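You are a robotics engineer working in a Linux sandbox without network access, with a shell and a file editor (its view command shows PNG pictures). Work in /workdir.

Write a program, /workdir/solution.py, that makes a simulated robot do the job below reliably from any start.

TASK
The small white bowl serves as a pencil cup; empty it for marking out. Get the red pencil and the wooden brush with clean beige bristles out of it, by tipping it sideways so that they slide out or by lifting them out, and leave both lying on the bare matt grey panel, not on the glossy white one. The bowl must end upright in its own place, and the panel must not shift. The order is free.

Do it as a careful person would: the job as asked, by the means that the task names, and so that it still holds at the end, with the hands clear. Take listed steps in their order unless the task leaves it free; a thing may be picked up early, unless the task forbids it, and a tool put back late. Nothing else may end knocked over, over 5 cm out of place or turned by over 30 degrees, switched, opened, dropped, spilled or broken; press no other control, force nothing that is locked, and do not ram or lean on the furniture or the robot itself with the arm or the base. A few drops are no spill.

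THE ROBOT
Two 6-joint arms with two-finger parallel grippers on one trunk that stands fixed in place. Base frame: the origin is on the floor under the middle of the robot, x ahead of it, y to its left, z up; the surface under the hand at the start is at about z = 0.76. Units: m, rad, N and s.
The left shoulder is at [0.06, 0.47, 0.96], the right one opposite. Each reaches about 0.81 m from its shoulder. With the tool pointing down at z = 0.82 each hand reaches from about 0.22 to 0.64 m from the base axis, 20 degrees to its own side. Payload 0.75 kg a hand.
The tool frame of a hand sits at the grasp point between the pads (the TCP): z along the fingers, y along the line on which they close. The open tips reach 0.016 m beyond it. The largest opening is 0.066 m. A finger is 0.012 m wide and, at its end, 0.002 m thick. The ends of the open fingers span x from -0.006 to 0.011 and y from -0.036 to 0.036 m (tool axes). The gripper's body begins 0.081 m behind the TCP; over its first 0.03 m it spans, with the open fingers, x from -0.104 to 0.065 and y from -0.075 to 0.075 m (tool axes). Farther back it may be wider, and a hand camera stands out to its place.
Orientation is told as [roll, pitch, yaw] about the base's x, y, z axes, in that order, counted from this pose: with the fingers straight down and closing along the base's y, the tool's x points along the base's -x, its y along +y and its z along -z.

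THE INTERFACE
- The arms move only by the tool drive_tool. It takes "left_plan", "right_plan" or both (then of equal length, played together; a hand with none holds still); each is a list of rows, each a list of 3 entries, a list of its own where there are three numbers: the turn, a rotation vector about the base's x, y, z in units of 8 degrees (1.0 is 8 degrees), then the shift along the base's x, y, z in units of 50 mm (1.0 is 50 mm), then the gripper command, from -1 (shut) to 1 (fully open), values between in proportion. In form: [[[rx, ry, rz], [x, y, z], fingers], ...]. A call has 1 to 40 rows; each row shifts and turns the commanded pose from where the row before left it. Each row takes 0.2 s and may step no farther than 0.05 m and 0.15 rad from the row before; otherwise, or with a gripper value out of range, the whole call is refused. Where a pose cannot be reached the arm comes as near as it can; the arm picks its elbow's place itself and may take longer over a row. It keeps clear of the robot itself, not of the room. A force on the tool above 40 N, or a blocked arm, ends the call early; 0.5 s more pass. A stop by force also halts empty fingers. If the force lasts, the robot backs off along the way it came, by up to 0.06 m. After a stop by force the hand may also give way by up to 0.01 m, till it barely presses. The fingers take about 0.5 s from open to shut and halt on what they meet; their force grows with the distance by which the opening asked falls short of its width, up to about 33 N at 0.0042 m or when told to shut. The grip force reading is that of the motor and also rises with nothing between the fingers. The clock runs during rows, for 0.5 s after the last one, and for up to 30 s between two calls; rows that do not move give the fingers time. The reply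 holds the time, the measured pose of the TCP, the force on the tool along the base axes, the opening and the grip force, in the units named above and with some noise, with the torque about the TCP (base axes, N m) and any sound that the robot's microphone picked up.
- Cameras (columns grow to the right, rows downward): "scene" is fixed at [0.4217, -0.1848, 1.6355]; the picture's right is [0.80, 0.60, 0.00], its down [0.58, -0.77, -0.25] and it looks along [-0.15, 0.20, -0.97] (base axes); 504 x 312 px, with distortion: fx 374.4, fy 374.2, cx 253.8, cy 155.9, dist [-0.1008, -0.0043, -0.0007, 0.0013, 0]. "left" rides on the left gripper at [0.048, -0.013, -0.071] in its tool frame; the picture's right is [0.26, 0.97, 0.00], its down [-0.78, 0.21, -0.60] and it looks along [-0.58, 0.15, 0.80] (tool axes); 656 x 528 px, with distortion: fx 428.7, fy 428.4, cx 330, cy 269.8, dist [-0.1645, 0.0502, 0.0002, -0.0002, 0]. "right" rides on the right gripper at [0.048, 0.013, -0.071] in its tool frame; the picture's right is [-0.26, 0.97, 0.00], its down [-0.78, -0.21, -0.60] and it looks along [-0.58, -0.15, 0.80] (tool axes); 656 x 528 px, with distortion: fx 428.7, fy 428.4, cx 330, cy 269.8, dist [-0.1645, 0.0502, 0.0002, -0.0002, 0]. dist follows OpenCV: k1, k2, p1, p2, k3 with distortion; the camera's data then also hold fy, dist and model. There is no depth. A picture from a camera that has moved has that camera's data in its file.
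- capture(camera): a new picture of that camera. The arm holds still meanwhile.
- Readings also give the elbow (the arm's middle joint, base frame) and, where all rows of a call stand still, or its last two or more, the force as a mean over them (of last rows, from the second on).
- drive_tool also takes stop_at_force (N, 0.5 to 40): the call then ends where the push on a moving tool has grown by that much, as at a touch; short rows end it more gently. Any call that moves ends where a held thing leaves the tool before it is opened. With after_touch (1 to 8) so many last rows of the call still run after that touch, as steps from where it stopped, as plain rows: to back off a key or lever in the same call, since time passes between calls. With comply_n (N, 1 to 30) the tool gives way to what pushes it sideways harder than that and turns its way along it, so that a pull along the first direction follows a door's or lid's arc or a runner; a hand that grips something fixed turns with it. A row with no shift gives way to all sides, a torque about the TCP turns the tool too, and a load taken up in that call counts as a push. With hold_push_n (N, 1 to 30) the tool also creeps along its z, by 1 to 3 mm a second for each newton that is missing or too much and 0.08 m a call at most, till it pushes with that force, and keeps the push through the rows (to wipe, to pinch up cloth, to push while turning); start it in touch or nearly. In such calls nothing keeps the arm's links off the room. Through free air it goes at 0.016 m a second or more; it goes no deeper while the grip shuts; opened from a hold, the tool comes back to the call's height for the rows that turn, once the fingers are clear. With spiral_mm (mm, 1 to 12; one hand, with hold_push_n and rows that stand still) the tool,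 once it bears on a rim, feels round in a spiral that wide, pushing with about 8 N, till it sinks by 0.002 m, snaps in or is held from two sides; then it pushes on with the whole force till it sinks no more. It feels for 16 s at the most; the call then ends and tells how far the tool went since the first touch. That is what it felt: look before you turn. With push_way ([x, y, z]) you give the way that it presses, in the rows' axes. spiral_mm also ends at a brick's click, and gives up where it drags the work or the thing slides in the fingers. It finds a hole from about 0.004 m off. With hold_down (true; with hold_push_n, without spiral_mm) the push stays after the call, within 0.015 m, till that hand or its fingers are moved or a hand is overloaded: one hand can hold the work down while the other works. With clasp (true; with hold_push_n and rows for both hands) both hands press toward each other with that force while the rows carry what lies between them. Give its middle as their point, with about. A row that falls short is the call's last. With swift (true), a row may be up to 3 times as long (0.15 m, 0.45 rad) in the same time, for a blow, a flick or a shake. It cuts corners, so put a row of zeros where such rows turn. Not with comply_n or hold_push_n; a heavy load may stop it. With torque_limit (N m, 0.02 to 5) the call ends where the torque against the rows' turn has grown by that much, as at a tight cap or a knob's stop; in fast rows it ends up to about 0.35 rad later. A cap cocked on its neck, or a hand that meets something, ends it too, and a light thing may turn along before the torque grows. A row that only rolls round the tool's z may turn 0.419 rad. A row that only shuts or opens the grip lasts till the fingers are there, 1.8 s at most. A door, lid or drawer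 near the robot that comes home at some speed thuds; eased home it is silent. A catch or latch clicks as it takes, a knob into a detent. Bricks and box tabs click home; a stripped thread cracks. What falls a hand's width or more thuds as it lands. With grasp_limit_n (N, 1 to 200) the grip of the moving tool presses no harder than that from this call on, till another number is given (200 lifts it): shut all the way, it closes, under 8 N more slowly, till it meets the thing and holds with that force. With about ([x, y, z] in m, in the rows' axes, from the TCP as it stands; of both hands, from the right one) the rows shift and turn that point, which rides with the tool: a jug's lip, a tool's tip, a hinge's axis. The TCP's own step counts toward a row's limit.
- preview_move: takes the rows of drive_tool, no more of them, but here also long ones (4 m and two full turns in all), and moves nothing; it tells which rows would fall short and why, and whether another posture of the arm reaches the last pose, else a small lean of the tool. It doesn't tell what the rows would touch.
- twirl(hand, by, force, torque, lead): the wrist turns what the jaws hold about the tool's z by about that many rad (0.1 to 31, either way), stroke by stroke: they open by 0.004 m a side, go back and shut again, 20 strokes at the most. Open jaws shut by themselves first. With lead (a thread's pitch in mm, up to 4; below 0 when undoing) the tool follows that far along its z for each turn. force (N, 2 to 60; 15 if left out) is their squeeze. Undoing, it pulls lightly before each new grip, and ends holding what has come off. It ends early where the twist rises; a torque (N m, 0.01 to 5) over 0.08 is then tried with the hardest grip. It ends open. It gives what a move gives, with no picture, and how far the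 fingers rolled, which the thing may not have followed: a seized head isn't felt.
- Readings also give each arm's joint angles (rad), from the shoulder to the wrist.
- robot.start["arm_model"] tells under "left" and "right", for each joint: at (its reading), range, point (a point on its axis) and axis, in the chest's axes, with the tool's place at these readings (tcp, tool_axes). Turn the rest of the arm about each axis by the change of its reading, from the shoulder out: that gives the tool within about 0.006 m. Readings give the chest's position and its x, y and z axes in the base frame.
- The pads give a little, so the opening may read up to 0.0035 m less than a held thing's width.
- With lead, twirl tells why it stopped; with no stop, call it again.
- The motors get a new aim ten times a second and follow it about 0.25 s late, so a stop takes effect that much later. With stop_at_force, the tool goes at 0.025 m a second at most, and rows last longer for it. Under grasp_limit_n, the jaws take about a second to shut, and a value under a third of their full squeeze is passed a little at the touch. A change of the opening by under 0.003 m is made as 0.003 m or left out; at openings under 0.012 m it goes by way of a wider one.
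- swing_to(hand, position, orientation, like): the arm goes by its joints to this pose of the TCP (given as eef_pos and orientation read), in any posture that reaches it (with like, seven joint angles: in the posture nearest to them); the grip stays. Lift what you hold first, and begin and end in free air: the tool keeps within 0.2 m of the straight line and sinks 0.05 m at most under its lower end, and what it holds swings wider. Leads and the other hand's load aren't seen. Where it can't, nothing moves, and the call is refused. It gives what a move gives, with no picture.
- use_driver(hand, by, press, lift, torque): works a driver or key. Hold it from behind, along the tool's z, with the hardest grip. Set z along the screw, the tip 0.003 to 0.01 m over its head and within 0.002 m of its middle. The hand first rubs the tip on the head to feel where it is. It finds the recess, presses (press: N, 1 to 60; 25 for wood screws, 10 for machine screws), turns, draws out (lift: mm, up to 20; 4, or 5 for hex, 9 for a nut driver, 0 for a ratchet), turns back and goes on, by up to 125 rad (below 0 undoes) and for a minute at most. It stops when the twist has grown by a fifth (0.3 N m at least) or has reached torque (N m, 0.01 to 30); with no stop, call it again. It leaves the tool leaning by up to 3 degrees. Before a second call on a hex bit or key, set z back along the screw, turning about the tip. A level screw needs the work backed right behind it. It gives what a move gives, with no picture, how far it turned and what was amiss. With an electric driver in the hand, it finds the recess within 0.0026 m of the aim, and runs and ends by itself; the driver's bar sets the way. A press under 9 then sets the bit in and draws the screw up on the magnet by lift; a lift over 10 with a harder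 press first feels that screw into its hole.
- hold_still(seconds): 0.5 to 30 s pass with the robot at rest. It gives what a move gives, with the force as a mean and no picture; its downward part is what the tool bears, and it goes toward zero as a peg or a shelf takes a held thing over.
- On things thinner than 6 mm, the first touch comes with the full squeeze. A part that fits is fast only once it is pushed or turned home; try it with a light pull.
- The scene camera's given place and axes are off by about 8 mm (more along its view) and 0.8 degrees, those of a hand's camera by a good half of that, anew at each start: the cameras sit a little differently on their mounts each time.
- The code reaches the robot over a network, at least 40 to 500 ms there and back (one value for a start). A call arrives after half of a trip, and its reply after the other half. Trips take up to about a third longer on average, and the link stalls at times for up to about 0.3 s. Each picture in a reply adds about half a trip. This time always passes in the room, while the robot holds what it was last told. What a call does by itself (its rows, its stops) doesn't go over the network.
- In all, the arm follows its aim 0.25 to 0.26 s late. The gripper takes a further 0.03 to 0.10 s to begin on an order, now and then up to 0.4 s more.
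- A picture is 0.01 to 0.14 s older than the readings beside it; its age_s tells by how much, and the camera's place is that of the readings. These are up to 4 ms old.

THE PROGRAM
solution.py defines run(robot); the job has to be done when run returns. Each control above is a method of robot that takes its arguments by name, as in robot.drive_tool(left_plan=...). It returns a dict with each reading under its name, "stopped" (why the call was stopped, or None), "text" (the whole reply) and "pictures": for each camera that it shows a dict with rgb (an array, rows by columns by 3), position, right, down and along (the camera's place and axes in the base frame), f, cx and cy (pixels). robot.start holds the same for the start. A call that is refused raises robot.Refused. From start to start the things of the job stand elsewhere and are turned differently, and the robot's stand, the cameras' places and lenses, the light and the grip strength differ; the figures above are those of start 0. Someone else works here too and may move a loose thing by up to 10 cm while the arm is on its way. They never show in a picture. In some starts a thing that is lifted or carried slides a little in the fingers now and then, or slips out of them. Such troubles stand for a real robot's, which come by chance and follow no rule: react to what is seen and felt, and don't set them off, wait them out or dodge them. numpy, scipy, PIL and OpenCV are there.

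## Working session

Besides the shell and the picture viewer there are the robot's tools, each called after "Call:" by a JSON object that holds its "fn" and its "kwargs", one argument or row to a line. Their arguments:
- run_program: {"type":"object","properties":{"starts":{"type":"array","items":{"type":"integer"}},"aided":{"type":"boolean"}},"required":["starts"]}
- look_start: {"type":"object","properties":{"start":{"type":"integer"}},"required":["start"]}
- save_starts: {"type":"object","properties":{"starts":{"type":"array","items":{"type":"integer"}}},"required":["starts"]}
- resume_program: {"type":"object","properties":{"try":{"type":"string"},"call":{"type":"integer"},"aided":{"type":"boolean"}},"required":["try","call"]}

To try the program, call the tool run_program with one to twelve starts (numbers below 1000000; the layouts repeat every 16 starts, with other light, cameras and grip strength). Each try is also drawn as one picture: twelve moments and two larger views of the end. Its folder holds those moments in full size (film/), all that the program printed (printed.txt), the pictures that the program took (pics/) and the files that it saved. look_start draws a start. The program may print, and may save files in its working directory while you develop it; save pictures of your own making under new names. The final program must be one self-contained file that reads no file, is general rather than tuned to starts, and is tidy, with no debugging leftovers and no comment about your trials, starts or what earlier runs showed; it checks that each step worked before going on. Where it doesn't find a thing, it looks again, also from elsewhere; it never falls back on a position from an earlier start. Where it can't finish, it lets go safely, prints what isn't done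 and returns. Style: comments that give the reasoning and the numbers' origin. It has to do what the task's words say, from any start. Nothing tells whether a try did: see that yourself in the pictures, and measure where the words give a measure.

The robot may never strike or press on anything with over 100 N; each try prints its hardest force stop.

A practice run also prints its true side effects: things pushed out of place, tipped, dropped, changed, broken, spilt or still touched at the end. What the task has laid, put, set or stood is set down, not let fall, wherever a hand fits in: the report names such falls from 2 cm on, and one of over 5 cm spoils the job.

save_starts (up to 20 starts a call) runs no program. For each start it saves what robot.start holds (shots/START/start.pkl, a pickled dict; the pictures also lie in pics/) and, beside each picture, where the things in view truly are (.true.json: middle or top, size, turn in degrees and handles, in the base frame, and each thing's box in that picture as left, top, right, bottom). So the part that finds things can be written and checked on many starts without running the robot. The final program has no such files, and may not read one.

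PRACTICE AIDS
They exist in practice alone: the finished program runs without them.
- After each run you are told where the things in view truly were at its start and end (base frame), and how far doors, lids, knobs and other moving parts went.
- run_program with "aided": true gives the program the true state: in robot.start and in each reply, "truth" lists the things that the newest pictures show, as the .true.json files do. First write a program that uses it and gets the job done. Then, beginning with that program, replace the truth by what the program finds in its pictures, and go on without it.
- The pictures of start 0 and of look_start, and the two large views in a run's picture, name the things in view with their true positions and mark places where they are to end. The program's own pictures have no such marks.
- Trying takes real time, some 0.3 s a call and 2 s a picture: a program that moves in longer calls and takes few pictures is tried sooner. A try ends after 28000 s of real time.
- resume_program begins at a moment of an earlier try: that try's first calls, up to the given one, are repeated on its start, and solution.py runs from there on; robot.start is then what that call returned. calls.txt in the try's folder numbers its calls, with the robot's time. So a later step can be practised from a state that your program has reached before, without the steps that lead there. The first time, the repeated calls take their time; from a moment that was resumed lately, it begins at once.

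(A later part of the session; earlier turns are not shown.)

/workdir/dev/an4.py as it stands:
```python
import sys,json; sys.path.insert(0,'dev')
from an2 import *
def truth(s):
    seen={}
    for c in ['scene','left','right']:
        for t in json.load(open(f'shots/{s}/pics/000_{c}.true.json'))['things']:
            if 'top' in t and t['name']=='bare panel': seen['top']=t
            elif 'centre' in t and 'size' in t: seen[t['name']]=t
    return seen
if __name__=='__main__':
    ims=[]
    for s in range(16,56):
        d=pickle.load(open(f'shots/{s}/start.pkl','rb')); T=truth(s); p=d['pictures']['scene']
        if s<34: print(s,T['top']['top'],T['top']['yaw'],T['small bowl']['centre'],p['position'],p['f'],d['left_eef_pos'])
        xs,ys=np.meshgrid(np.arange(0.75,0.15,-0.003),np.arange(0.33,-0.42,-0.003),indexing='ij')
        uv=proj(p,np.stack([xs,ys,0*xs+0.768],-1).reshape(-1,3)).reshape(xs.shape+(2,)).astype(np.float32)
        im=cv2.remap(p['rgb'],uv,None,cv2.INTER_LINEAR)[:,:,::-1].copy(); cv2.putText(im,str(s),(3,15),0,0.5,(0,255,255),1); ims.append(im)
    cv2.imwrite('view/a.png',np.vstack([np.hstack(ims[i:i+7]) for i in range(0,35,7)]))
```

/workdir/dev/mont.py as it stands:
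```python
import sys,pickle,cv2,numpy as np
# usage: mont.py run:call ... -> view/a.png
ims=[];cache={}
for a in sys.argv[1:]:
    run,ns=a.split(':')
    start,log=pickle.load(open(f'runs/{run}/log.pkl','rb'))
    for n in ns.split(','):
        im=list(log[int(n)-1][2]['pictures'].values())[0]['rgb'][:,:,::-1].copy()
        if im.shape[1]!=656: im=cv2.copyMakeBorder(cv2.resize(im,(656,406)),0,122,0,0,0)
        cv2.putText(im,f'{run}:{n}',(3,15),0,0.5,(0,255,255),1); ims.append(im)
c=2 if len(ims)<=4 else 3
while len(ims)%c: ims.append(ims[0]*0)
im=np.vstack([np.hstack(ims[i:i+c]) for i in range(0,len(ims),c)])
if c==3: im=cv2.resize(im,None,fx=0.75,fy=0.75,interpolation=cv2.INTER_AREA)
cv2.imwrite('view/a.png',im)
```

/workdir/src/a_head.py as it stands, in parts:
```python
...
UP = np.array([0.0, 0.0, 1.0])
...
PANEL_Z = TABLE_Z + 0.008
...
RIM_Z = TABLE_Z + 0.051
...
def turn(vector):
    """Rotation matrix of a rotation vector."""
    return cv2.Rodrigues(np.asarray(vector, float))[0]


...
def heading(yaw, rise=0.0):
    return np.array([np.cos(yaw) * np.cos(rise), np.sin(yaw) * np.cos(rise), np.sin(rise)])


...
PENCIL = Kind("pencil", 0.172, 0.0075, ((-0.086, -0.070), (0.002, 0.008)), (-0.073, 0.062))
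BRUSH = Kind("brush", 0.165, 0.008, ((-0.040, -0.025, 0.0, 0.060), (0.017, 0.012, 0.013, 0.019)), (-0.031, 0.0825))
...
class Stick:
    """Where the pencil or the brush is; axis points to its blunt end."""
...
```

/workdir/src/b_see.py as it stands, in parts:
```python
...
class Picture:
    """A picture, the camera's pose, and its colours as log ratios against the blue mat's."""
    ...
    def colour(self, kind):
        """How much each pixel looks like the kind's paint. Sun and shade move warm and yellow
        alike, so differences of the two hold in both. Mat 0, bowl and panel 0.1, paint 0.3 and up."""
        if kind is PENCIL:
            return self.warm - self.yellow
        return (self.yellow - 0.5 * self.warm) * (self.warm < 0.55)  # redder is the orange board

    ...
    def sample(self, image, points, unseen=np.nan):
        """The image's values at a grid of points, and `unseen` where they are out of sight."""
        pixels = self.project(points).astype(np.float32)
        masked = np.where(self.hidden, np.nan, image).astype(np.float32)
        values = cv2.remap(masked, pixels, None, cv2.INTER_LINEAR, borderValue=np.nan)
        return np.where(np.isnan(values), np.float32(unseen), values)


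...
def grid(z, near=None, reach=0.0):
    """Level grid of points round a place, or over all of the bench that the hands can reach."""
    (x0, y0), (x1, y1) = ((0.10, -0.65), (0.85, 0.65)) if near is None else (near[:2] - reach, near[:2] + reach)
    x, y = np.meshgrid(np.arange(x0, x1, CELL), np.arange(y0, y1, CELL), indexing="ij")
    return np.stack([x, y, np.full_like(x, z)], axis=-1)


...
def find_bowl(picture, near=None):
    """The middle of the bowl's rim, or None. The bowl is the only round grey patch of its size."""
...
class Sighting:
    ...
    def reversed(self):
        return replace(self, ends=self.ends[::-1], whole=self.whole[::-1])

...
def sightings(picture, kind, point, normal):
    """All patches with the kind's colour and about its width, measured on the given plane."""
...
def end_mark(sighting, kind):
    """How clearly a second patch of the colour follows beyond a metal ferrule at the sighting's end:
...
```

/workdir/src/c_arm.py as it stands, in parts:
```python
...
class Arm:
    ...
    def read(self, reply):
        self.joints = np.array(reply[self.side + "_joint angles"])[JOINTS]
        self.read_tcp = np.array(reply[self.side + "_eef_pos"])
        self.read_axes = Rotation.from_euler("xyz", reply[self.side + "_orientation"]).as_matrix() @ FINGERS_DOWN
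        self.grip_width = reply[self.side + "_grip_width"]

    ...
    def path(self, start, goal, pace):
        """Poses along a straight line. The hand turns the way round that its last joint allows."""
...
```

```bash
cd /workdir && cat > dev/nt.sh <<'EOF'
#!/bin/bash
# condensed notes
for r in "$@"; do echo "== $r"; grep -v -E "^ *[0-9]+ (bowls|fit|panel) " /workdir/runs/$r/notes.txt | cut -c1-170; done
EOF
chmod +x dev/nt.sh; dev/nt.sh 009_start6 009_start4 009_start5;  dev/nt.sh 009_start0 009_start1 009_start2 | grep -E "==|at grasp|at release|opened|hover|TRUE|close fit|STOP"
```

```text
== 009_start6
  5    TRUE pencil [435.  99. 810.] -90.0 23 [0.778, 0.842]
  5    TRUE paint brush [460.  99. 809.] -93.0 20 [0.776, 0.842]
  5 survey [panel [ 370. -150.] yaw 84.0] [456.  56. 811.] [pen [441.8  98.3 811. ] yaw 83.3 rise 20.3] [bru [466.   94.4 811. ] yaw 79.4 rise 20.3]
  5 plan [right c=2.2 final=True s=-26 way=-1 lean=10 -> [bru [ 372.5 -126.1  772. ] yaw 14.0 rise 0.0]]
  7    TRUE bare panel [ 362. -150.  764.] -96.0 0 [0.76, 0.768]
  7    TRUE small bowl [450.  60. 786.] -90.0 0 [0.76, 0.811]
 15 plan [right c=2.2 final=True s=-27 way=-1 lean=15 -> [bru [ 361.4 -125.7  772. ] yaw 14.0 rise 0.0]]
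 17 close fit brush [bru [469.7  92.2 808.4] yaw 87.8 rise 19.3] 10.2 <136 w15.6 11>
 20 at grasp [ 0.2 -0.6  0.3] [-0.05  0.29 -0.46]
 21 grip 0.0075
 24    TRUE pencil [437. 101. 810.] -90.0 23 [0.778, 0.842]
 24    TRUE paint brush [ 374. -116.  883.] -165.0 89 [0.858, 0.907]
 24    TRUE small bowl [452.  61. 786.] -90.0 0 [0.76, 0.811]
 24 hover [bru [ 361.6 -124.9  870.2] yaw 13.8 rise 0.7] [panel [ 361.8 -156.7] yaw 82.6] [ 0.   0.  -1.5] [-2.1  -2.99  0.02]
 28 at release [ 1.  -1.8 -0.8] [bru [ 362.4 -127.6  781.2] yaw 14.0 rise -0.1]
 29 opened [ 1.7  0.1 -0.5]
 33    TRUE paint brush [ 375. -115.  777.] -164.0 90 [0.766, 0.788]
 33 survey [panel [ 370. -150.] yaw 84.0] [458.  58. 811.] [pen [443.3  99.5 811. ] yaw 83.0 rise 20.3]
 33 plan [right c=1.6 final=True s=-21 way=-1 lean=10 -> [pen [ 372.5 -126.1  771.8] yaw 14.0 rise 0.0]]
 41 plan [right c=2.0 final=True s=-17 way=-1 lean=15 -> [pen [ 362.2 -125.2  771.8] yaw 14.0 rise 0.0]]
 43 close fit pencil [pen [445.4  97.1 809.3] yaw 90.9 rise 18.5] 7.7 <156 w6.6 01>
 46 at grasp [ 0.2 -0.6  0.7] [ 0.19 -0.11 -0.03]
 47 grip 0.0039
 50    TRUE pencil [ 365. -120.  878.] -165.0 14 [0.859, 0.897]
 50 hover [pen [ 363.2 -125.4  869.8] yaw 14.0 rise 0.5] [panel [ 362.8 -156. ] yaw 82.7] [ 0.   0.  -1.5] [-2.05 -3.17  0.02]
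 54 at release [2.2 1.6 9.1] [pen [ 364.5 -123.5  791.4] yaw 13.9 rise 0.7]
 55 opened [-0.  -2.9 -5. ]
 59    TRUE pencil [ 364. -119.  790.] -164.0 9 [0.783, 0.796]
 59    TRUE paint brush [ 376. -115.  777.] -163.0 90 [0.766, 0.788]
 59 survey [panel [ 370. -150.] yaw 84.0] [458.  58. 811.] [pen [ 378.4 -117.3  768. ] yaw 15.7 rise 0.0]
 59 cpu 6.9
== 009_start4
  5    TRUE pencil [485. 199. 810.] -90.0 23 [0.778, 0.842]
  5    TRUE paint brush [510. 199. 809.] -93.0 20 [0.776, 0.842]
  5 survey [panel [ 430. -136.] yaw 33.0] [496. 172. 811.] [pen [480.8 212.  811. ] yaw 90.8 rise 20.3]
  5 plan [left c=2.4 final=True s=48 way=1 lean=-25 -> [pen [ 396.5 -157.8  771.8] yaw 108.0 rise 0.0]]
  7    TRUE bare panel [ 437. -152.  764.] -145.0 0 [0.76, 0.768]
  7    TRUE small bowl [500. 160. 786.] -90.0 0 [0.76, 0.811]
 15 plan [left c=2.6 final=True s=54 way=1 lean=-30 -> [pen [ 413.6 -171.2  771.8] yaw 104.0 rise 0.0]]
 17 close fit pencil [pen [487.2 191.5 803. ] yaw 90.1 rise 18.5] 4.6 <144 w6.2 11>
 20 at grasp [-0.4 -0.2 -1.1] [0.28 0.06 0.04]
 21 grip 0.0060
 24    TRUE pencil [ 412. -162.  863.] -76.0 15 [0.858, 0.869]
 24    TRUE paint brush [510. 198. 809.] -94.0 20 [0.776, 0.842]
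 24 hover [pen [ 413.6 -169.2  861.2] yaw 104.4 rise 0.3] [panel [ 436.1 -155.4] yaw 34.4] [ 0.   0.  -6.3] [ 1.11  0.47 -0.01]
 28 at release [ 0.9  0.7 -0.3] [pen [ 414.8 -170.4  780.5] yaw 104.4 rise -0.0]
 29 opened [ 0.8  0.8 -0.9]
 33    TRUE pencil [ 413. -163.  772.] -75.0 18 [0.767, 0.777]
 33 survey [panel [ 430. -136.] yaw 33.0] [496. 172. 811.] [pen [ 405.7 -148.2  768. ] yaw 104.4 rise 0.0]
 33 cpu 3.9
== 009_start5
  5    TRUE pencil [485. 199. 810.] -90.0 23 [0.778, 0.842]
  5    TRUE paint brush [510. 199. 809.] -93.0 20 [0.776, 0.842]
  5 survey [panel [ 408. -134.] yaw 69.0] [492. 150. 811.] [pen [478.1 192.  811. ] yaw 82.5 rise 20.3] [bru [501.8 188.9 811. ] yaw 77.7 rise 20.3]
  5 plan [left c=2.0 final=True s=53 way=1 lean=-25 -> [bru [ 399.4 -156.4  772. ] yaw 134.0 rise 0.0]]
  7    TRUE bare panel [ 419. -128.  764.] -109.0 0 [0.76, 0.768]
  7    TRUE small bowl [500. 160. 786.] -90.0 0 [0.76, 0.811]
 15 survey [panel [ 408. -134.] yaw 69.0] [492. 150. 811.] [pen [478.2 192.6 811. ] yaw 82.5 rise 20.3] [bru [501.9 188.9 811. ] yaw 77.7 rise 20.3]
 15 plan [left c=2.4 final=True s=52 way=1 lean=-15 -> [pen [ 418.  -107.9  771.8] yaw 139.0 rise 0.0]]
 23 plan [left c=2.6 final=True s=57 way=1 lean=-15 -> [pen [ 430.7 -105.4  771.8] yaw 139.7 rise 0.0]]
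 25 close fit pencil [pen [483.2 197.9 807. ] yaw 88.4 rise 21.0] 4.1 <146 w6.2 11>
 28 at grasp [ 0.1 -0.8  0.8] [ 0.23 -0.15 -0.04]
 29 grip 0.0042
 32    TRUE pencil [ 432. -100.  867.] -40.0 27 [0.861, 0.874]
 32 hover [pen [ 431.7 -103.6  861.7] yaw 139.9 rise 0.2] [panel [ 431.2 -136.7] yaw 69.5] [0.  0.  2.9] [-2.24  2.79 -0.  ]
 36 at release [ 0.2  0.5 -0.3] [pen [ 430.8 -105.1  784. ] yaw 139.4 rise -0.2]
 37 opened [ 1.1  0.2 -1. ]
 41    TRUE pencil [ 431. -101.  772.] -39.0 18 [0.767, 0.777]
 41 survey [panel [ 408. -134.] yaw 69.0] [492. 150. 811.] [pen [ 423.  -108.5  768. ] yaw 140.0 rise 0.0] [bru [501.8 188.9 811. ] yaw 77.8 rise 20.3]
 41 plan [left c=2.0 final=True s=53 way=1 lean=-25 -> [bru [ 402.3 -148.9  772. ] yaw 139.0 rise 0.0]]
 49 survey [panel [ 408. -134.] yaw 69.0] [492. 150. 811.] [pen [ 423.  -108.6  768. ] yaw 140.0 rise 0.0] [bru [502.  189.6 811. ] yaw 77.9 rise 20.3]
 49 plan [left c=2.0 final=True s=53 way=1 lean=-25 -> [bru [ 402.3 -148.9  772. ] yaw 139.0 rise 0.0]]
 55 cpu 10.2
== 009_start0
  5    TRUE pencil [435. 149. 810.] -90.0 23 [0.778, 0.842]
  5    TRUE paint brush [460. 149. 809.] -93.0 20 [0.776, 0.842]
  5    TRUE bare panel [ 348. -121.  764.] -70.0 0 [0.76, 0.768]
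  7    TRUE small bowl [450. 110. 786.] -90.0 0 [0.76, 0.811]
 17 close fit brush [bru [462.4 142.8 811.1] yaw 89.9 rise 17.1] 3.3 <121 w14.4 10>
 20 at grasp [ 2.1  0.5 -0. ] [ 0.09 -0.04  0.23]
 24    TRUE paint brush [332. -95. 864.] -5.0 4 [0.857, 0.871]
 24 hover [bru [342.3 -88.7 863.4] yaw 176.9 rise 0.2] [panel [387.8 -99.2] yaw -70.0] [ 0.   0.  -2.7] [ 0.49 -3.83 -0.01]
 28 at release [-1.3 -1.8  0.6] [bru [342.8 -92.6 783.2] yaw 176.6 rise 0.1]
 29 opened [-1.2 -2.5  0.2]
 33    TRUE paint brush [ 331. -100.  772.] -6.0 0 [0.767, 0.777]
 43 close fit pencil [pen [433.2 143.9 809. ] yaw 93.1 rise 17.1] 4.4 <88 w5.8 10>
 46 at grasp [ 1.2 -0.8  5. ] [ 0.05 -0.07  0.03]
 52    TRUE pencil [290.  16. 764.] -122.0 0 [0.76, 0.768]
 64 close fit pencil [pen [292.9  13.3 763.7] yaw 56.5 rise -0.1] 1.4 <112 w5.5 01>
 67 at grasp [-0.7  0.2 -4.7] [ 0.09 -0.    0.08]
 71    TRUE pencil [ 358. -143.  870.] 175.0 20 [0.865, 0.876]
 71 hover [pen [ 359.2 -145.4  869.6] yaw -6.4 rise 0.6] [panel [ 351.2 -123.3] yaw -71.7] [ 0.   0.  -1.7] [-0.11 -2.14  0.  ]
 75 at release [0.8 0.2 0.5] [pen [ 357.2 -145.6  775.9] yaw -7.0 rise -0.2]
 76 opened [-0.  -0.3  0.3]
 80    TRUE pencil [ 355. -144.  772.] 174.0 18 [0.767, 0.777]
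== 009_start1
  5    TRUE pencil [435.  49. 810.] -90.0 23 [0.778, 0.842]
  5    TRUE paint brush [460.  49. 809.] -93.0 20 [0.776, 0.842]
  5    TRUE bare panel [ 393. -197.  764.] 157.0 0 [0.76, 0.768]
  7    TRUE small bowl [450.  10. 786.] -90.0 0 [0.76, 0.811]
 17 close fit brush [bru [458.9  47.  806.6] yaw 90.0 rise 19.8] 2.9 <117 w13.9 11>
 20 at grasp [-0.1 -0.5 -0.2] [-0.16 -0.05  0.11]
 24    TRUE paint brush [ 415. -201.  872.] -133.0 2 [0.866, 0.879]
 24 hover [bru [ 416.3 -201.   871.8] yaw 49.1 rise 0.6] [panel [ 394.3 -198. ] yaw -20.7] [0.  0.  0.3] [ 2.15 -0.13 -0.  ]
 28 at release [-0.5 -0.5 -1.3] [bru [ 415.6 -203.1  778.8] yaw 49.3 rise -0.1]
 29 opened [ 0.5  0.4 -1.5]
 33    TRUE paint brush [ 415. -201.  772.] -133.0 0 [0.767, 0.777]
 43 close fit pencil [pen [433.7  51.4 806.9] yaw 93.1 rise 18.9] 3.3 <128 w6.0 01>
 46 at grasp [0.4 1.4 1.2] [-0.08 -0.06  0.16]
 50    TRUE pencil [ 369. -187.  873.] -139.0 25 [0.866, 0.879]
 50 hover [pen [ 373.9 -185.1  869.8] yaw 44.2 rise 0.5] [panel [ 396.2 -195.3] yaw -20.5] [0. 0. 1.] [ 2.33 -0.52  0.  ]
 54 at release [1.7 1.4 0.4] [pen [ 375.8 -185.4  781.7] yaw 44.4 rise 0.3]
 55 opened [2.2 1.9 0.1]
 59    TRUE pencil [ 371. -185.  772.] -138.0 18 [0.767, 0.777]
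== 009_start2
  5    TRUE pencil [485.  49. 810.] -90.0 23 [0.778, 0.842]
  5    TRUE paint brush [510.  49. 809.] -93.0 20 [0.776, 0.842]
  5    TRUE bare panel [ 465. -208.  764.] -107.0 0 [0.76, 0.768]
  7    TRUE small bowl [500.  10. 786.] -90.0 0 [0.76, 0.811]
 17 close fit brush [bru [506.8  56.8 808.7] yaw 86.2 rise 21.0] 3.5 <111 w13.6 10>
 20 at grasp [1.6 1.  0.5] [-0.27  0.01  0.19]
 24    TRUE paint brush [ 474. -188.  867.] -178.0 3 [0.861, 0.874]
 24 hover [bru [ 475.4 -178.3  870.4] yaw 3.0 rise 0.2] [panel [ 464.7 -196.8] yaw 74.2] [ 0.   0.  -3.6] [ 0.39  3.28 -0.  ]
 28 at release [-0.1  0.6  0.8] [bru [ 474.6 -179.4  783. ] yaw 2.7 rise 0.1]
 29 opened [0.1 0.2 0.6]
 33    TRUE paint brush [ 475. -189.  772.] 179.0 0 [0.767, 0.777]
 43 close fit pencil [pen [481.6  61.  810.3] yaw 89.1 rise 18.2] 4.2 <125 w6.0 01>
 46 at grasp [ 1.2  0.3 -0.3] [-0.14  0.09  0.22]
 50    TRUE pencil [ 453. -246.  870.] 177.0 15 [0.863, 0.876]
 50 hover [pen [ 458.5 -238.3  871.7] yaw -2.0 rise 0.6] None [ 0.   0.  -1.4] [ 0.22  3.31 -0.01]
 54 at release [-1.6 -1.4 -2.1] [pen [ 455.9 -239.5  778.9] yaw -1.8 rise -0.4]
 55 opened [-1.9 -1.1 -2.3]
 59    TRUE pencil [ 452. -249.  772.] 177.0 18 [0.767, 0.777]
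```

```bash
cd /workdir && grep -E " (fit|panel|bowls) " runs/009_start6/notes.txt runs/009_start5/notes.txt | cut -c1-170; python dev/an6.py 009_start0 42 49;  python dev/an6.py 009_start0 63 68; python dev/mont.py 009_start6:11,17,24,33 009_start4:5 009_start5:11
```

```text
runs/009_start6/notes.txt:  7    TRUE bare panel [ 362. -150.  764.] -96.0 0 [0.76, 0.768]
runs/009_start6/notes.txt:  9 panel [panel [ 358.9 -149.6] yaw 84.0] [ 0.   0.  -4.3] [-2.3  -3.94  0.01]
runs/009_start6/notes.txt: 15 fit pencil [pen [437.   99.6 807.5] yaw 92.0 rise 20.0] 2.4 <135 w6.1 11> <138 w6.4 11> <138 w6.2 11>
runs/009_start6/notes.txt: 15 fit brush [bru [463.7  98.2 805.6] yaw 89.3 rise 21.7] 2.7 <116 w13.8 11> <124 w15.6 10> <116 w13.9 11>
runs/009_start6/notes.txt: 15 bowls [452.  58. 811.] [450.  60. 811.] [456.  56. 811.]
runs/009_start6/notes.txt: 17 close fit brush [bru [469.7  92.2 808.4] yaw 87.8 rise 19.3] 10.2 <136 w15.6 11>
runs/009_start6/notes.txt: 35 panel [panel [ 359.7 -149.1] yaw 84.0] [ 0.  0. -4.] [-2.32 -3.97  0.01]
runs/009_start6/notes.txt: 41 fit pencil [pen [439.4 100.8 808.6] yaw 91.8 rise 19.9] 2.5 <136 w6.1 11> <137 w6.7 11> <138 w6.2 11>
runs/009_start6/notes.txt: 41 bowls [452.  62. 811.] [452.  60. 811.] [456.  60. 811.]
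runs/009_start6/notes.txt: 43 close fit pencil [pen [445.4  97.1 809.3] yaw 90.9 rise 18.5] 7.7 <156 w6.6 01>
runs/009_start5/notes.txt:  7    TRUE bare panel [ 419. -128.  764.] -109.0 0 [0.76, 0.768]
runs/009_start5/notes.txt:  9 panel [panel [ 419.3 -133. ] yaw 69.7] [0.  0.  2.5] [-2.19  3.17  0.  ]
runs/009_start5/notes.txt: 17 panel [panel [ 421.  -131.7] yaw 69.7] [0.  0.  0.7] [-1.91  2.66  0.  ]
runs/009_start5/notes.txt: 23 fit pencil [pen [482.5 198.  807.1] yaw 88.5 rise 21.2] 2.3 <131 w5.9 11> <144 w6.3 11> <143 w6.9 11>
runs/009_start5/notes.txt: 23 fit brush [bru [507.9 196.5 808. ] yaw 85.4 rise 21.2] 3.6 <114 w13.3 11> <121 w12.5 11> <121 w17.5 11>
runs/009_start5/notes.txt: 23 bowls [492. 164. 811.] [498. 162. 811.] [492. 162. 811.]
runs/009_start5/notes.txt: 25 close fit pencil [pen [483.2 197.9 807. ] yaw 88.4 rise 21.0] 4.1 <146 w6.2 11>
runs/009_start5/notes.txt: 43 panel [panel [ 420.6 -132.7] yaw 69.6] [0.  0.  0.5] [-2.28  2.76 -0.01]
runs/009_start5/notes.txt: 51 panel [panel [ 420.7 -132.1] yaw 69.7] [0.  0.  0.4] [-2.15  2.78 -0.  ]
 42 l 11 [ 440.0  118.0  845.6] cmd- [ 1.4  0.9  2.7] dq [ 119.0  497.0 -589.0 -140.0  253.0  212.0] off [ 3.8  6.3 -3.0  1.1 -0.5 -0.9] F [ 3.4 -4.7  4.9]
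 44 l  4 [ 435.4  119.9  831.6] cmd- [-1.2 -1.2  2.1] dq [  3.0   5.0  41.0   0.0 -33.0   7.0] off [-2.4  9.0 -8.9 -1.2  7.4  1.2] F [ 5.2 -4.1  5.2]
 45 l  4 [ 433.3  121.0  817.8] cmd- [ 0.1 -0.3  1.8] dq [  0.0   9.0  31.0   0.0 -42.0   0.0] off [ -0.1  11.2 -13.5  -2.2  12.7   2.3] F [ 3.5 -4.4  5.6]
 46 l  3 [ 433.4  125.3  807.0] cmd- [ 2.3 -0.8  6.6] dq [ -5.0   0.0  37.0   0.0 -42.0   0.0] off [ 3.8  9.1  6.7 -2.7 -6.8  2.9] F [ 5.1 -5.3  3.1]
 47 l  1 [ 433.3  125.7  807.0] cmd- [ 2.4 -1.2  6.6] dq [-2.0  0.0  0.0  0.0  2.0  0.0] off [ 1.8  9.1  6.7 -2.7 -4.8  2.9] F [-7.4  7.1  2.2]
 48 l  7 [ 434.9  125.6  852.7] cmd- [ 5.1 -4.5 29.9] dq [ -2.0 -58.0 -49.0   2.0 105.0 -20.0] off [ 0.8 52.8 10.3 -2.2 -4.1  4.8] F [-1.7  1.1 -9.3]
 49 l 13 [ 304.9   46.0  871.1] cmd- [ 2.1 -6.3 21.8] dq [ 215.0 -249.0  377.0  232.0 -337.0 -418.0] off [-3.9 35.0 15.9 -1.3 -5.0  2.1] F [  5.8 -11.0  -4.6]
 63 r  8 [ 293.3   13.6  808.4] cmd- [ 0.1  1.1  1.7] dq [  21.0  305.0 -291.0    6.0   -3.0   40.0] off [-1.3  5.1 -1.5  0.2  5.5 -1.9] F [ 3.1  4.3  5.1]
 65 r  4 [ 293.0   12.4  792.7] cmd- [ 0.0  2.5  2.6] dq [  0.0  21.0  12.0  -2.0 -33.0   0.0] off [-2.9  5.5 -2.9  0.2  9.9 -0.2] F [ 1.6  2.3  6.3]
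 66 r  4 [ 293.2   13.8  778.5] cmd- [-0.7  2.0  2.7] dq [  2.0  21.0  12.0   0.0 -44.0  -2.0] off [-2.6  3.8  2.5 -0.2 -0.9  0.5] F [ 2.8  3.8  5.3]
 67 r  3 [ 293.2   14.0  777.7] cmd- [ 1.1  5.2  1.8] dq [ 0.0  5.0 -7.0  0.0  9.0  0.0] off [-2.2 -3.0 12.8 -0.8  9.7  1.8] F [-3.1 -6.5 10.9]
 68 r  1 [ 296.4   12.8  777.6] cmd- [-2.1  6.4  1.9] dq [-3.0  0.0  0.0 -5.0 -4.0  2.0] off [-5.2 -3.0 12.8 -5.8  5.7  3.8] F [ -3.6 -10.0  10.1]
```

View /workdir/view/a.png

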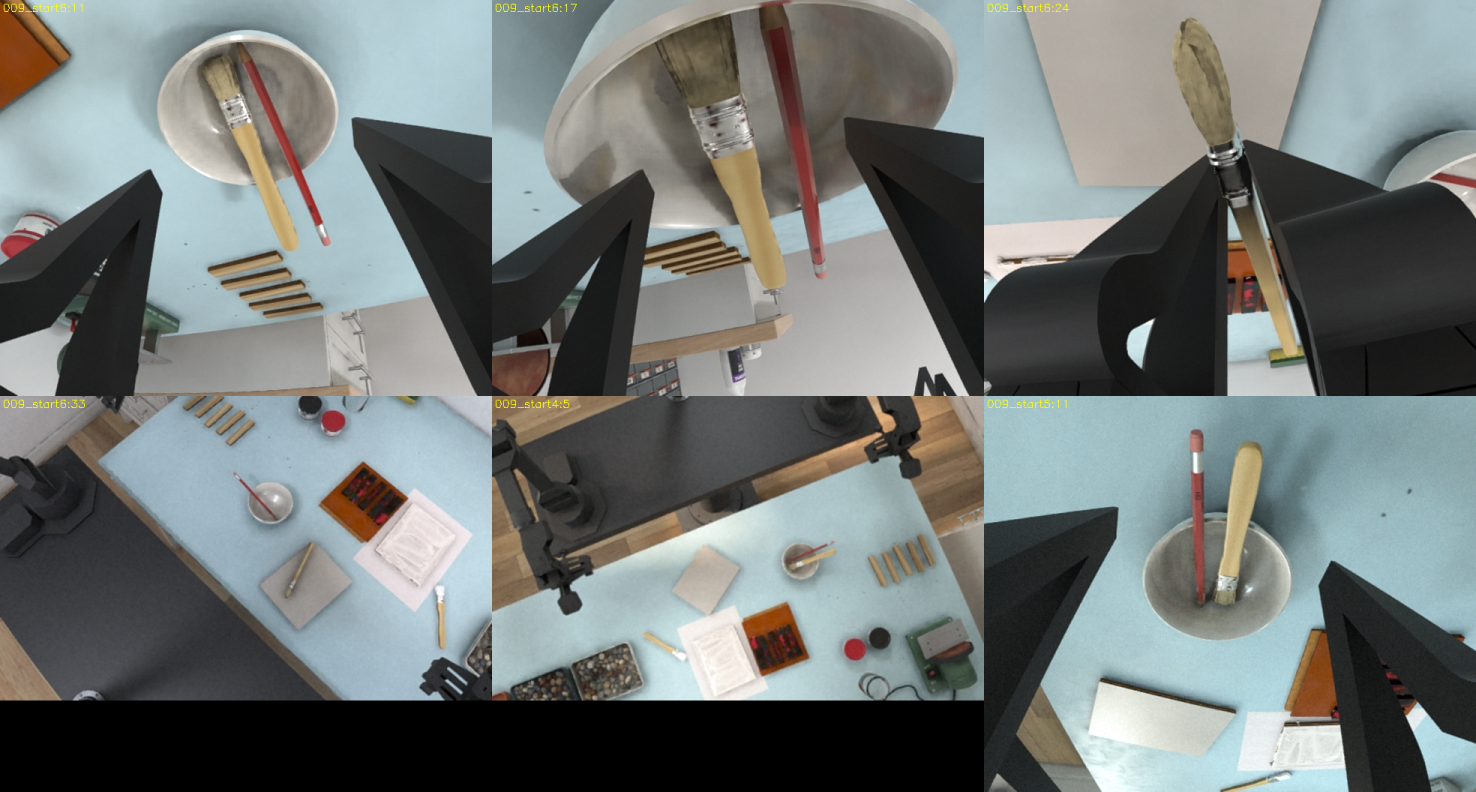

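```bash
cd /workdir && cat > dev/t_dbg.py <<'EOF'
import sys,pickle
exec(''.join(open(f'src/{n}.py').read() for n in ('a_head','b_see','c_arm')))
np.set_printoptions(precision=1,suppress=True,linewidth=200)
ims=[]
for a in sys.argv[1:]:
    run,n,z=a.split(':'); z=float(z)
    start,log=pickle.load(open(f'runs/{run}/log.pkl','rb')); d=list(log[int(n)-1][2]['pictures'].values())[0]; p=Picture(d)
    _cl=centre_line
    def cl(*a):
        s=_cl(*a)
        if s: print('  ',a[1].mean(0)*1e3,round(s.length*1e3),round(s.width*1e3,1),s.whole,'marks',round(end_mark(s,BRUSH),2),round(end_mark(s.reversed(),BRUSH),2))
        return s
    centre_line=cl; print(run,n); sightings(p,BRUSH,z*UP,UP); centre_line=_cl
    c=np.clip(p.colour(BRUSH)*400,0,255).astype(np.uint8); im=np.hstack([d['rgb'][:,:,::-1],cv2.merge([c,c,c])]); ims.append(cv2.resize(im,(1312,im.shape[0]*1312//im.shape[1])))
cv2.imwrite('view/a.png',np.vstack(ims))
EOF
python dev/t_dbg.py 009_start6:33:0.768 009_start4:5:0.811 009_start5:13:0.811; grep -n "" runs/009_start5/calls.txt | sed -n 9,16p; grep " grip " runs/009*/notes.txt
```

```text
009_start6 33
   [ 563.4 -110.5  768. ] 151 5.9 (np.True_, np.True_) marks 0.0 -0.0
   [ 522.  -476.6  768. ] 107 9.1 (np.True_, np.True_) marks 0.0 0.0
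009_start4 5
   [148.3 810.9 811. ] 31 5.6 (np.True_, np.True_) marks 0.01 0.0
   [183.  815.5 811. ] 63 6.1 (np.True_, np.False_) marks 0.0 0.01
   [162.7 658.7 811. ] 30 4.8 (np.True_, np.True_) marks 0.04 0.01
   [245.8 195.2 811. ] 57 11.8 (np.True_, np.True_) marks 0.02 0.02
   [244. 149. 811.] 33 14.4 (np.True_, np.False_) marks -0.05 0.0
   [ 241.8 -167.9  811. ] 50 3.2 (np.True_, np.False_) marks -0.02 0.0
   [644.6 532.9 811. ] 72 4.4 (np.True_, np.True_) marks 0.0 0.0
   [506.6 236.1 811. ] 104 4.0 (np.True_, np.True_) marks 0.11 0.0
   [602.2   0.9 811. ] 145 3.9 (np.True_, np.True_) marks -0.02 0.0
   [ 543.2 -364.6  811. ] 52 2.5 (np.True_, np.True_) marks 0.02 0.0
009_start5 13
   [515.  256.7 811. ] 98 2.2 (np.True_, np.False_) marks -0.03 0.11
   [588.6  91.8 811. ] 108 7.4 (np.True_, np.False_) marks -0.04 -0.05
   [463.3  54.4 811. ] 132 3.8 (np.True_, np.True_) marks -0.05 -0.04
9:9 17.6 s capture
10:10 22.3 s drive_tool
11:11 22.5 s capture
12:12 24.1 s drive_tool
13:13 24.3 s capture
14:14 28.0 s drive_tool
15:15 28.2 s capture
16:16 36.3 s drive_tool
runs/009_start0/notes.txt: 21 grip 0.0146
runs/009_start0/notes.txt: 47 grip 0.0048
runs/009_start0/notes.txt: 68 grip 0.0054
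runs/009_start1/notes.txt: 21 grip 0.0140
runs/009_start1/notes.txt: 47 grip 0.0055
runs/009_start2/notes.txt: 21 grip 0.0137
runs/009_start2/notes.txt: 47 grip 0.0059
runs/009_start4/notes.txt: 21 grip 0.0060
runs/009_start5/notes.txt: 29 grip 0.0042
runs/009_start6/notes.txt: 21 grip 0.0075
runs/009_start6/notes.txt: 47 grip 0.0039
```

View /workdir/view/a.png

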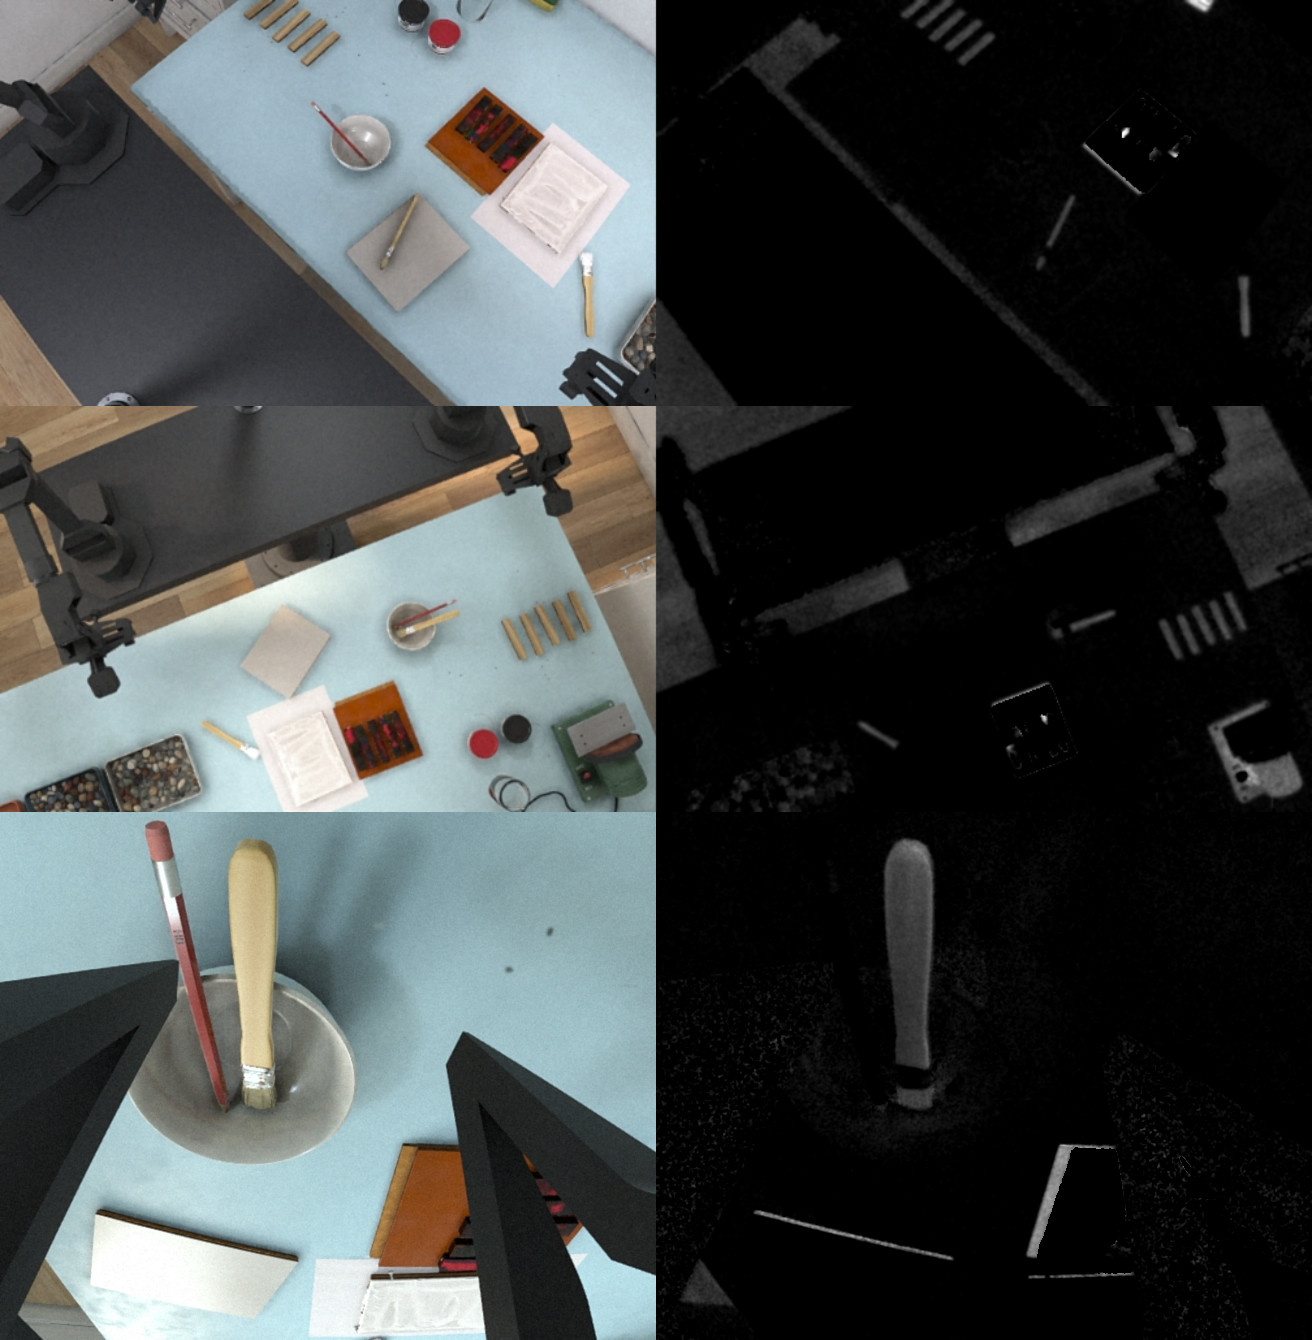

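```bash
cd /workdir && cat > dev/t_col.py <<'EOF'
import sys,pickle,glob; sys.path.insert(0,'dev')
exec(''.join(open(f'src/{n}.py').read() for n in ('a_head','b_see')))
from an4 import truth
np.set_printoptions(precision=2,suppress=True,linewidth=200,sign=' ',floatmode='fixed')
rows=[]
for s in range(56):
    d=pickle.load(open(f'shots/{s}/start.pkl','rb')); T=truth(s); p=Picture(d['pictures']['scene'])
    B=np.r_[T['small bowl']['centre'][:2],RIM_Z]; b=find_bowl(p,B)
    if b is None: continue
    off=b-B; out=[]
    for k,n in ((BRUSH,'paint brush'),(PENCIL,'pencil')):
        st=Stick(k,np.array(T[n]['centre'])+off,heading(np.radians(T[n]['yaw']+180),0.345))
        best=None
        for dx in np.arange(-0.006,0.007,0.001):
          for dyaw in np.radians(np.arange(-6,7,2)):
            pts=(st.middle+[dx,0,0]+np.outer(np.linspace(-0.015,0.055,30),turn(dyaw*UP)@st.axis))[None]
            v=np.array([p.sample(im,pts)[0] for im in (p.warm,p.yellow,p.light)]); c=np.mean(v[1] if k is BRUSH else v[0]-v[1])
            if np.isfinite(c) and (best is None or c>best[0]): best=c,np.median(v,axis=1)
        out.append(best[1] if best else np.full(3,np.nan))
    g=grid(RIM_Z,b,0.05); m=(np.linalg.norm(g-b,axis=-1)<0.05)&(np.abs(g[...,0]-b[0])>0.032)
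    out.append(np.array([np.nanmedian(p.sample(im,g)[m]) for im in (p.warm,p.yellow,p.light)]))
    g=grid(PANEL_Z,np.array(T['top']['top'])+off,0.04)
    out.append(np.array([np.nanmedian(p.sample(im,g)) for im in (p.warm,p.yellow,p.light)]))
    rows.append(np.ravel(out)); print(s,*out)
R=np.array(rows)
for q in (0,50,100): print(q,np.nanpercentile(R,q,axis=0))
EOF
python dev/t_col.py 2>/dev/null
```

```text
0 [ 0.29  0.40 -0.14] [ 0.73  0.07 -0.97] [ 0.18  0.10 -0.37] [ 0.17  0.09 -0.11]
1 [ nan  nan  nan] [ 0.61  0.07 -0.96] [ 0.16  0.09 -0.34] [ 0.16  0.06 -0.09]
2 [ 0.30  0.42 -0.15] [ 0.75  0.09 -0.97] [ 0.17  0.09 -0.44] [ 0.16  0.07  0.03]
3 [ nan  nan  nan] [ 0.17  0.03 -0.57] [ 0.17  0.09 -0.34] [ 0.21  0.10  0.03]
4 [ 0.27  0.35 -0.17] [ 0.50  0.05 -0.71] [ 0.18  0.10 -0.40] [ 0.16  0.06  0.03]
5 [ 0.30  0.42 -0.26] [ 0.64  0.07 -0.92] [ 0.17  0.10 -0.42] [ 0.17  0.08 -0.06]
6 [ 0.28  0.40 -0.20] [ 0.60  0.03 -0.85] [ 0.16  0.09 -0.20] [ 0.17  0.08 -0.15]
7 [ 0.29  0.39 -0.17] [ 0.57  0.08 -0.80] [ 0.16  0.09 -0.19] [ 0.17  0.08 -0.14]
8 [ 0.26  0.33 -0.13] [ 0.60  0.06 -0.90] [ 0.16  0.09 -0.46] [ 0.16  0.07 -0.07]
9 [ 0.27  0.35 -0.15] [ 0.66  0.05 -0.94] [ 0.16  0.09 -0.35] [ 0.16  0.07 -0.08]
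10 [ 0.27  0.34 -0.15] [ 0.51  0.05 -0.88] [ 0.17  0.10 -0.50] [ 0.16  0.07 -0.06]
11 [ nan  nan  nan] [ nan  nan  nan] [ 0.15  0.09 -0.30] [ 0.15  0.06  0.02]
12 [ 0.28  0.39 -0.11] [ 0.56  0.08 -0.59] [ 0.16  0.10 -0.31] [ 0.18  0.09 -0.06]
13 [ 0.29  0.42 -0.18] [ 0.66  0.05 -0.89] [ 0.16  0.09 -0.35] [ 0.17  0.08 -0.09]
14 [ 0.27  0.35 -0.11] [ 0.53  0.05 -0.81] [ 0.17  0.10 -0.43] [ 0.15  0.06  0.04]
15 [ 0.27  0.37 -0.09] [ 0.60  0.05 -0.85] [ 0.17  0.09 -0.38] [ 0.16  0.07 -0.03]
16 [ 0.28  0.40 -0.17] [ 0.67  0.04 -0.93] [ 0.17  0.10 -0.35] [ 0.17  0.09 -0.11]
17 [ 0.28  0.41 -0.22] [ 0.68  0.08 -0.98] [ 0.17  0.10 -0.47] [ 0.16  0.08 -0.05]
18 [ 0.29  0.39 -0.24] [ 0.67  0.04 -0.98] [ 0.16  0.09 -0.34] [ 0.17  0.08 -0.02]
19 [ 0.30  0.42 -0.08] [ 0.76  0.08 -0.91] [ 0.17  0.10 -0.26] [ 0.16  0.08  0.00]
20 [ 0.27  0.38 -0.26] [ 0.58  0.07 -1.00] [ 0.16  0.10 -0.54] [ 0.16  0.07 -0.14]
21 [ nan  nan  nan] [ nan  nan  nan] [ 0.16  0.09 -0.32] [ 0.16  0.07 -0.07]
22 [ nan  nan  nan] [ nan  nan  nan] [ 0.16  0.09 -0.25] [ 0.16  0.08 -0.10]
23 [ nan  nan  nan] [ nan  nan  nan] [ 0.16  0.08 -0.19] [ 0.17  0.07 -0.08]
24 [ 0.26  0.35 -0.16] [ 0.40  0.06 -0.64] [ 0.16  0.09 -0.21] [ 0.16  0.07 -0.11]
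25 [ 0.28  0.40 -0.15] [ 0.71  0.07 -0.93] [ 0.16  0.09 -0.20] [ 0.16  0.07 -0.09]
26 [ 0.33  0.46 -0.06] [ 0.69  0.12 -0.92] [ 0.20  0.12 -0.39] [ 0.22  0.12  0.16]
27 [ 0.29  0.41 -0.16] [ 0.70  0.08 -0.93] [ 0.18  0.10 -0.45] [ 0.17  0.08  0.03]
28 [ 0.27  0.33 -0.11] [ 0.69  0.05 -1.01] [ 0.17  0.10 -0.43] [ 0.16  0.08 -0.01]
29 [ 0.27  0.34 -0.12] [ 0.55  0.06 -0.82] [ 0.18  0.10 -0.47] [ 0.17  0.08 -0.07]
30 [ 0.29  0.41 -0.19] [ 0.64  0.07 -0.92] [ 0.17  0.10 -0.37] [ 0.16  0.08 -0.06]
31 [ 0.27  0.36 -0.12] [ 0.64  0.04 -0.96] [ 0.18  0.10 -0.43] [ 0.17  0.08 -0.06]
32 [ 0.27  0.38 -0.14] [ 0.54  0.06 -0.81] [ 0.16  0.09 -0.17] [ 0.16  0.07 -0.05]
33 [ 0.28  0.39 -0.16] [ 0.64  0.05 -0.93] [ 0.17  0.09 -0.48] [ 0.16  0.07 -0.03]
34 [ 0.31  0.38 -0.30] [ 0.65  0.08 -1.05] [ 0.17  0.09 -0.48] [ 0.16  0.07 -0.03]
35 [ 0.29  0.43 -0.20] [ 0.64  0.04 -0.90] [ 0.16  0.10 -0.39] [ 0.16  0.07 -0.11]
36 [ 0.28  0.37 -0.16] [ 0.64  0.06 -0.91] [ 0.17  0.10 -0.40] [ 0.16  0.07 -0.06]
37 [ 0.28  0.41 -0.18] [ 0.67  0.07 -0.92] [ 0.16  0.10 -0.47] [ 0.15  0.06 -0.02]
38 [ 0.28  0.39 -0.16] [ 0.69  0.07 -0.91] [ 0.16  0.09 -0.15] [ 0.16  0.07 -0.14]
39 [ 0.31  0.44 -0.11] [ 0.68  0.09 -0.78] [ 0.21  0.13 -0.15] [ 0.23  0.15  0.18]
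40 [ 0.28  0.42 -0.16] [ 0.76  0.08 -1.00] [ 0.17  0.10 -0.41] [ 0.16  0.07 -0.08]
41 [ 0.28  0.40 -0.14] [ 0.64  0.06 -0.82] [ 0.17  0.10 -0.18] [ 0.17  0.08 -0.12]
42 [ 0.27  0.37 -0.13] [ 0.52  0.02 -0.84] [ 0.18  0.10 -0.48] [ 0.17  0.08 -0.00]
43 [ 0.28  0.41 -0.22] [ 0.66  0.05 -0.94] [ 0.16  0.10 -0.51] [ 0.16  0.07  0.02]
44 [ 0.28  0.40 -0.19] [ 0.70  0.06 -1.00] [ 0.18  0.11 -0.49] [ 0.17  0.08 -0.13]
45 [ 0.28  0.40 -0.17] [ 0.62  0.04 -0.88] [ 0.16  0.09 -0.18] [ 0.17  0.08 -0.12]
46 [ nan  nan  nan] [ 0.74  0.08 -1.06] [ 0.16  0.09 -0.20] [ 0.16  0.07 -0.05]
47 [ 0.29  0.42 -0.15] [ 0.66  0.09 -0.93] [ 0.17  0.10 -0.46] [ 0.16  0.06 -0.02]
48 [ 0.28  0.39 -0.20] [ 0.60  0.05 -0.87] [ 0.16  0.09 -0.21] [ 0.17  0.08 -0.04]
49 [ 0.29  0.39 -0.16] [ 0.69  0.04 -0.95] [ 0.17  0.09 -0.45] [ 0.16  0.07 -0.00]
50 [ 0.29  0.41 -0.27] [ 0.41  0.04 -0.55] [ 0.17  0.10 -0.33] [ 0.16  0.07  0.06]
51 [ 0.28  0.39 -0.22] [ 0.58  0.05 -0.87] [ 0.16  0.09 -0.26] [ 0.16  0.07 -0.11]
52 [ 0.27  0.38 -0.23] [ 0.54  0.05 -0.81] [ 0.17  0.10 -0.33] [ 0.16  0.07  0.02]
53 [ 0.27  0.35 -0.15] [ 0.56  0.03 -0.79] [ 0.17  0.09 -0.44] [ 0.16  0.08 -0.03]
54 [ 0.33  0.47 -0.02] [ 0.82  0.13 -0.81] [ 0.23  0.14 -0.38] [ 0.22  0.13  0.08]
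55 [ 0.26  0.37 -0.11] [ 0.67  0.07 -0.88] [ 0.16  0.09 -0.24] [ 0.16  0.07 -0.11]
0 [ 0.26  0.33 -0.30  0.17  0.02 -1.06  0.15  0.08 -0.54  0.15  0.06 -0.15]
50 [ 0.28  0.39 -0.16  0.64  0.06 -0.91  0.17  0.10 -0.37  0.16  0.07 -0.06]
100 [ 0.33  0.47 -0.02  0.82  0.13 -0.55  0.23  0.14 -0.15  0.23  0.15  0.18]
```

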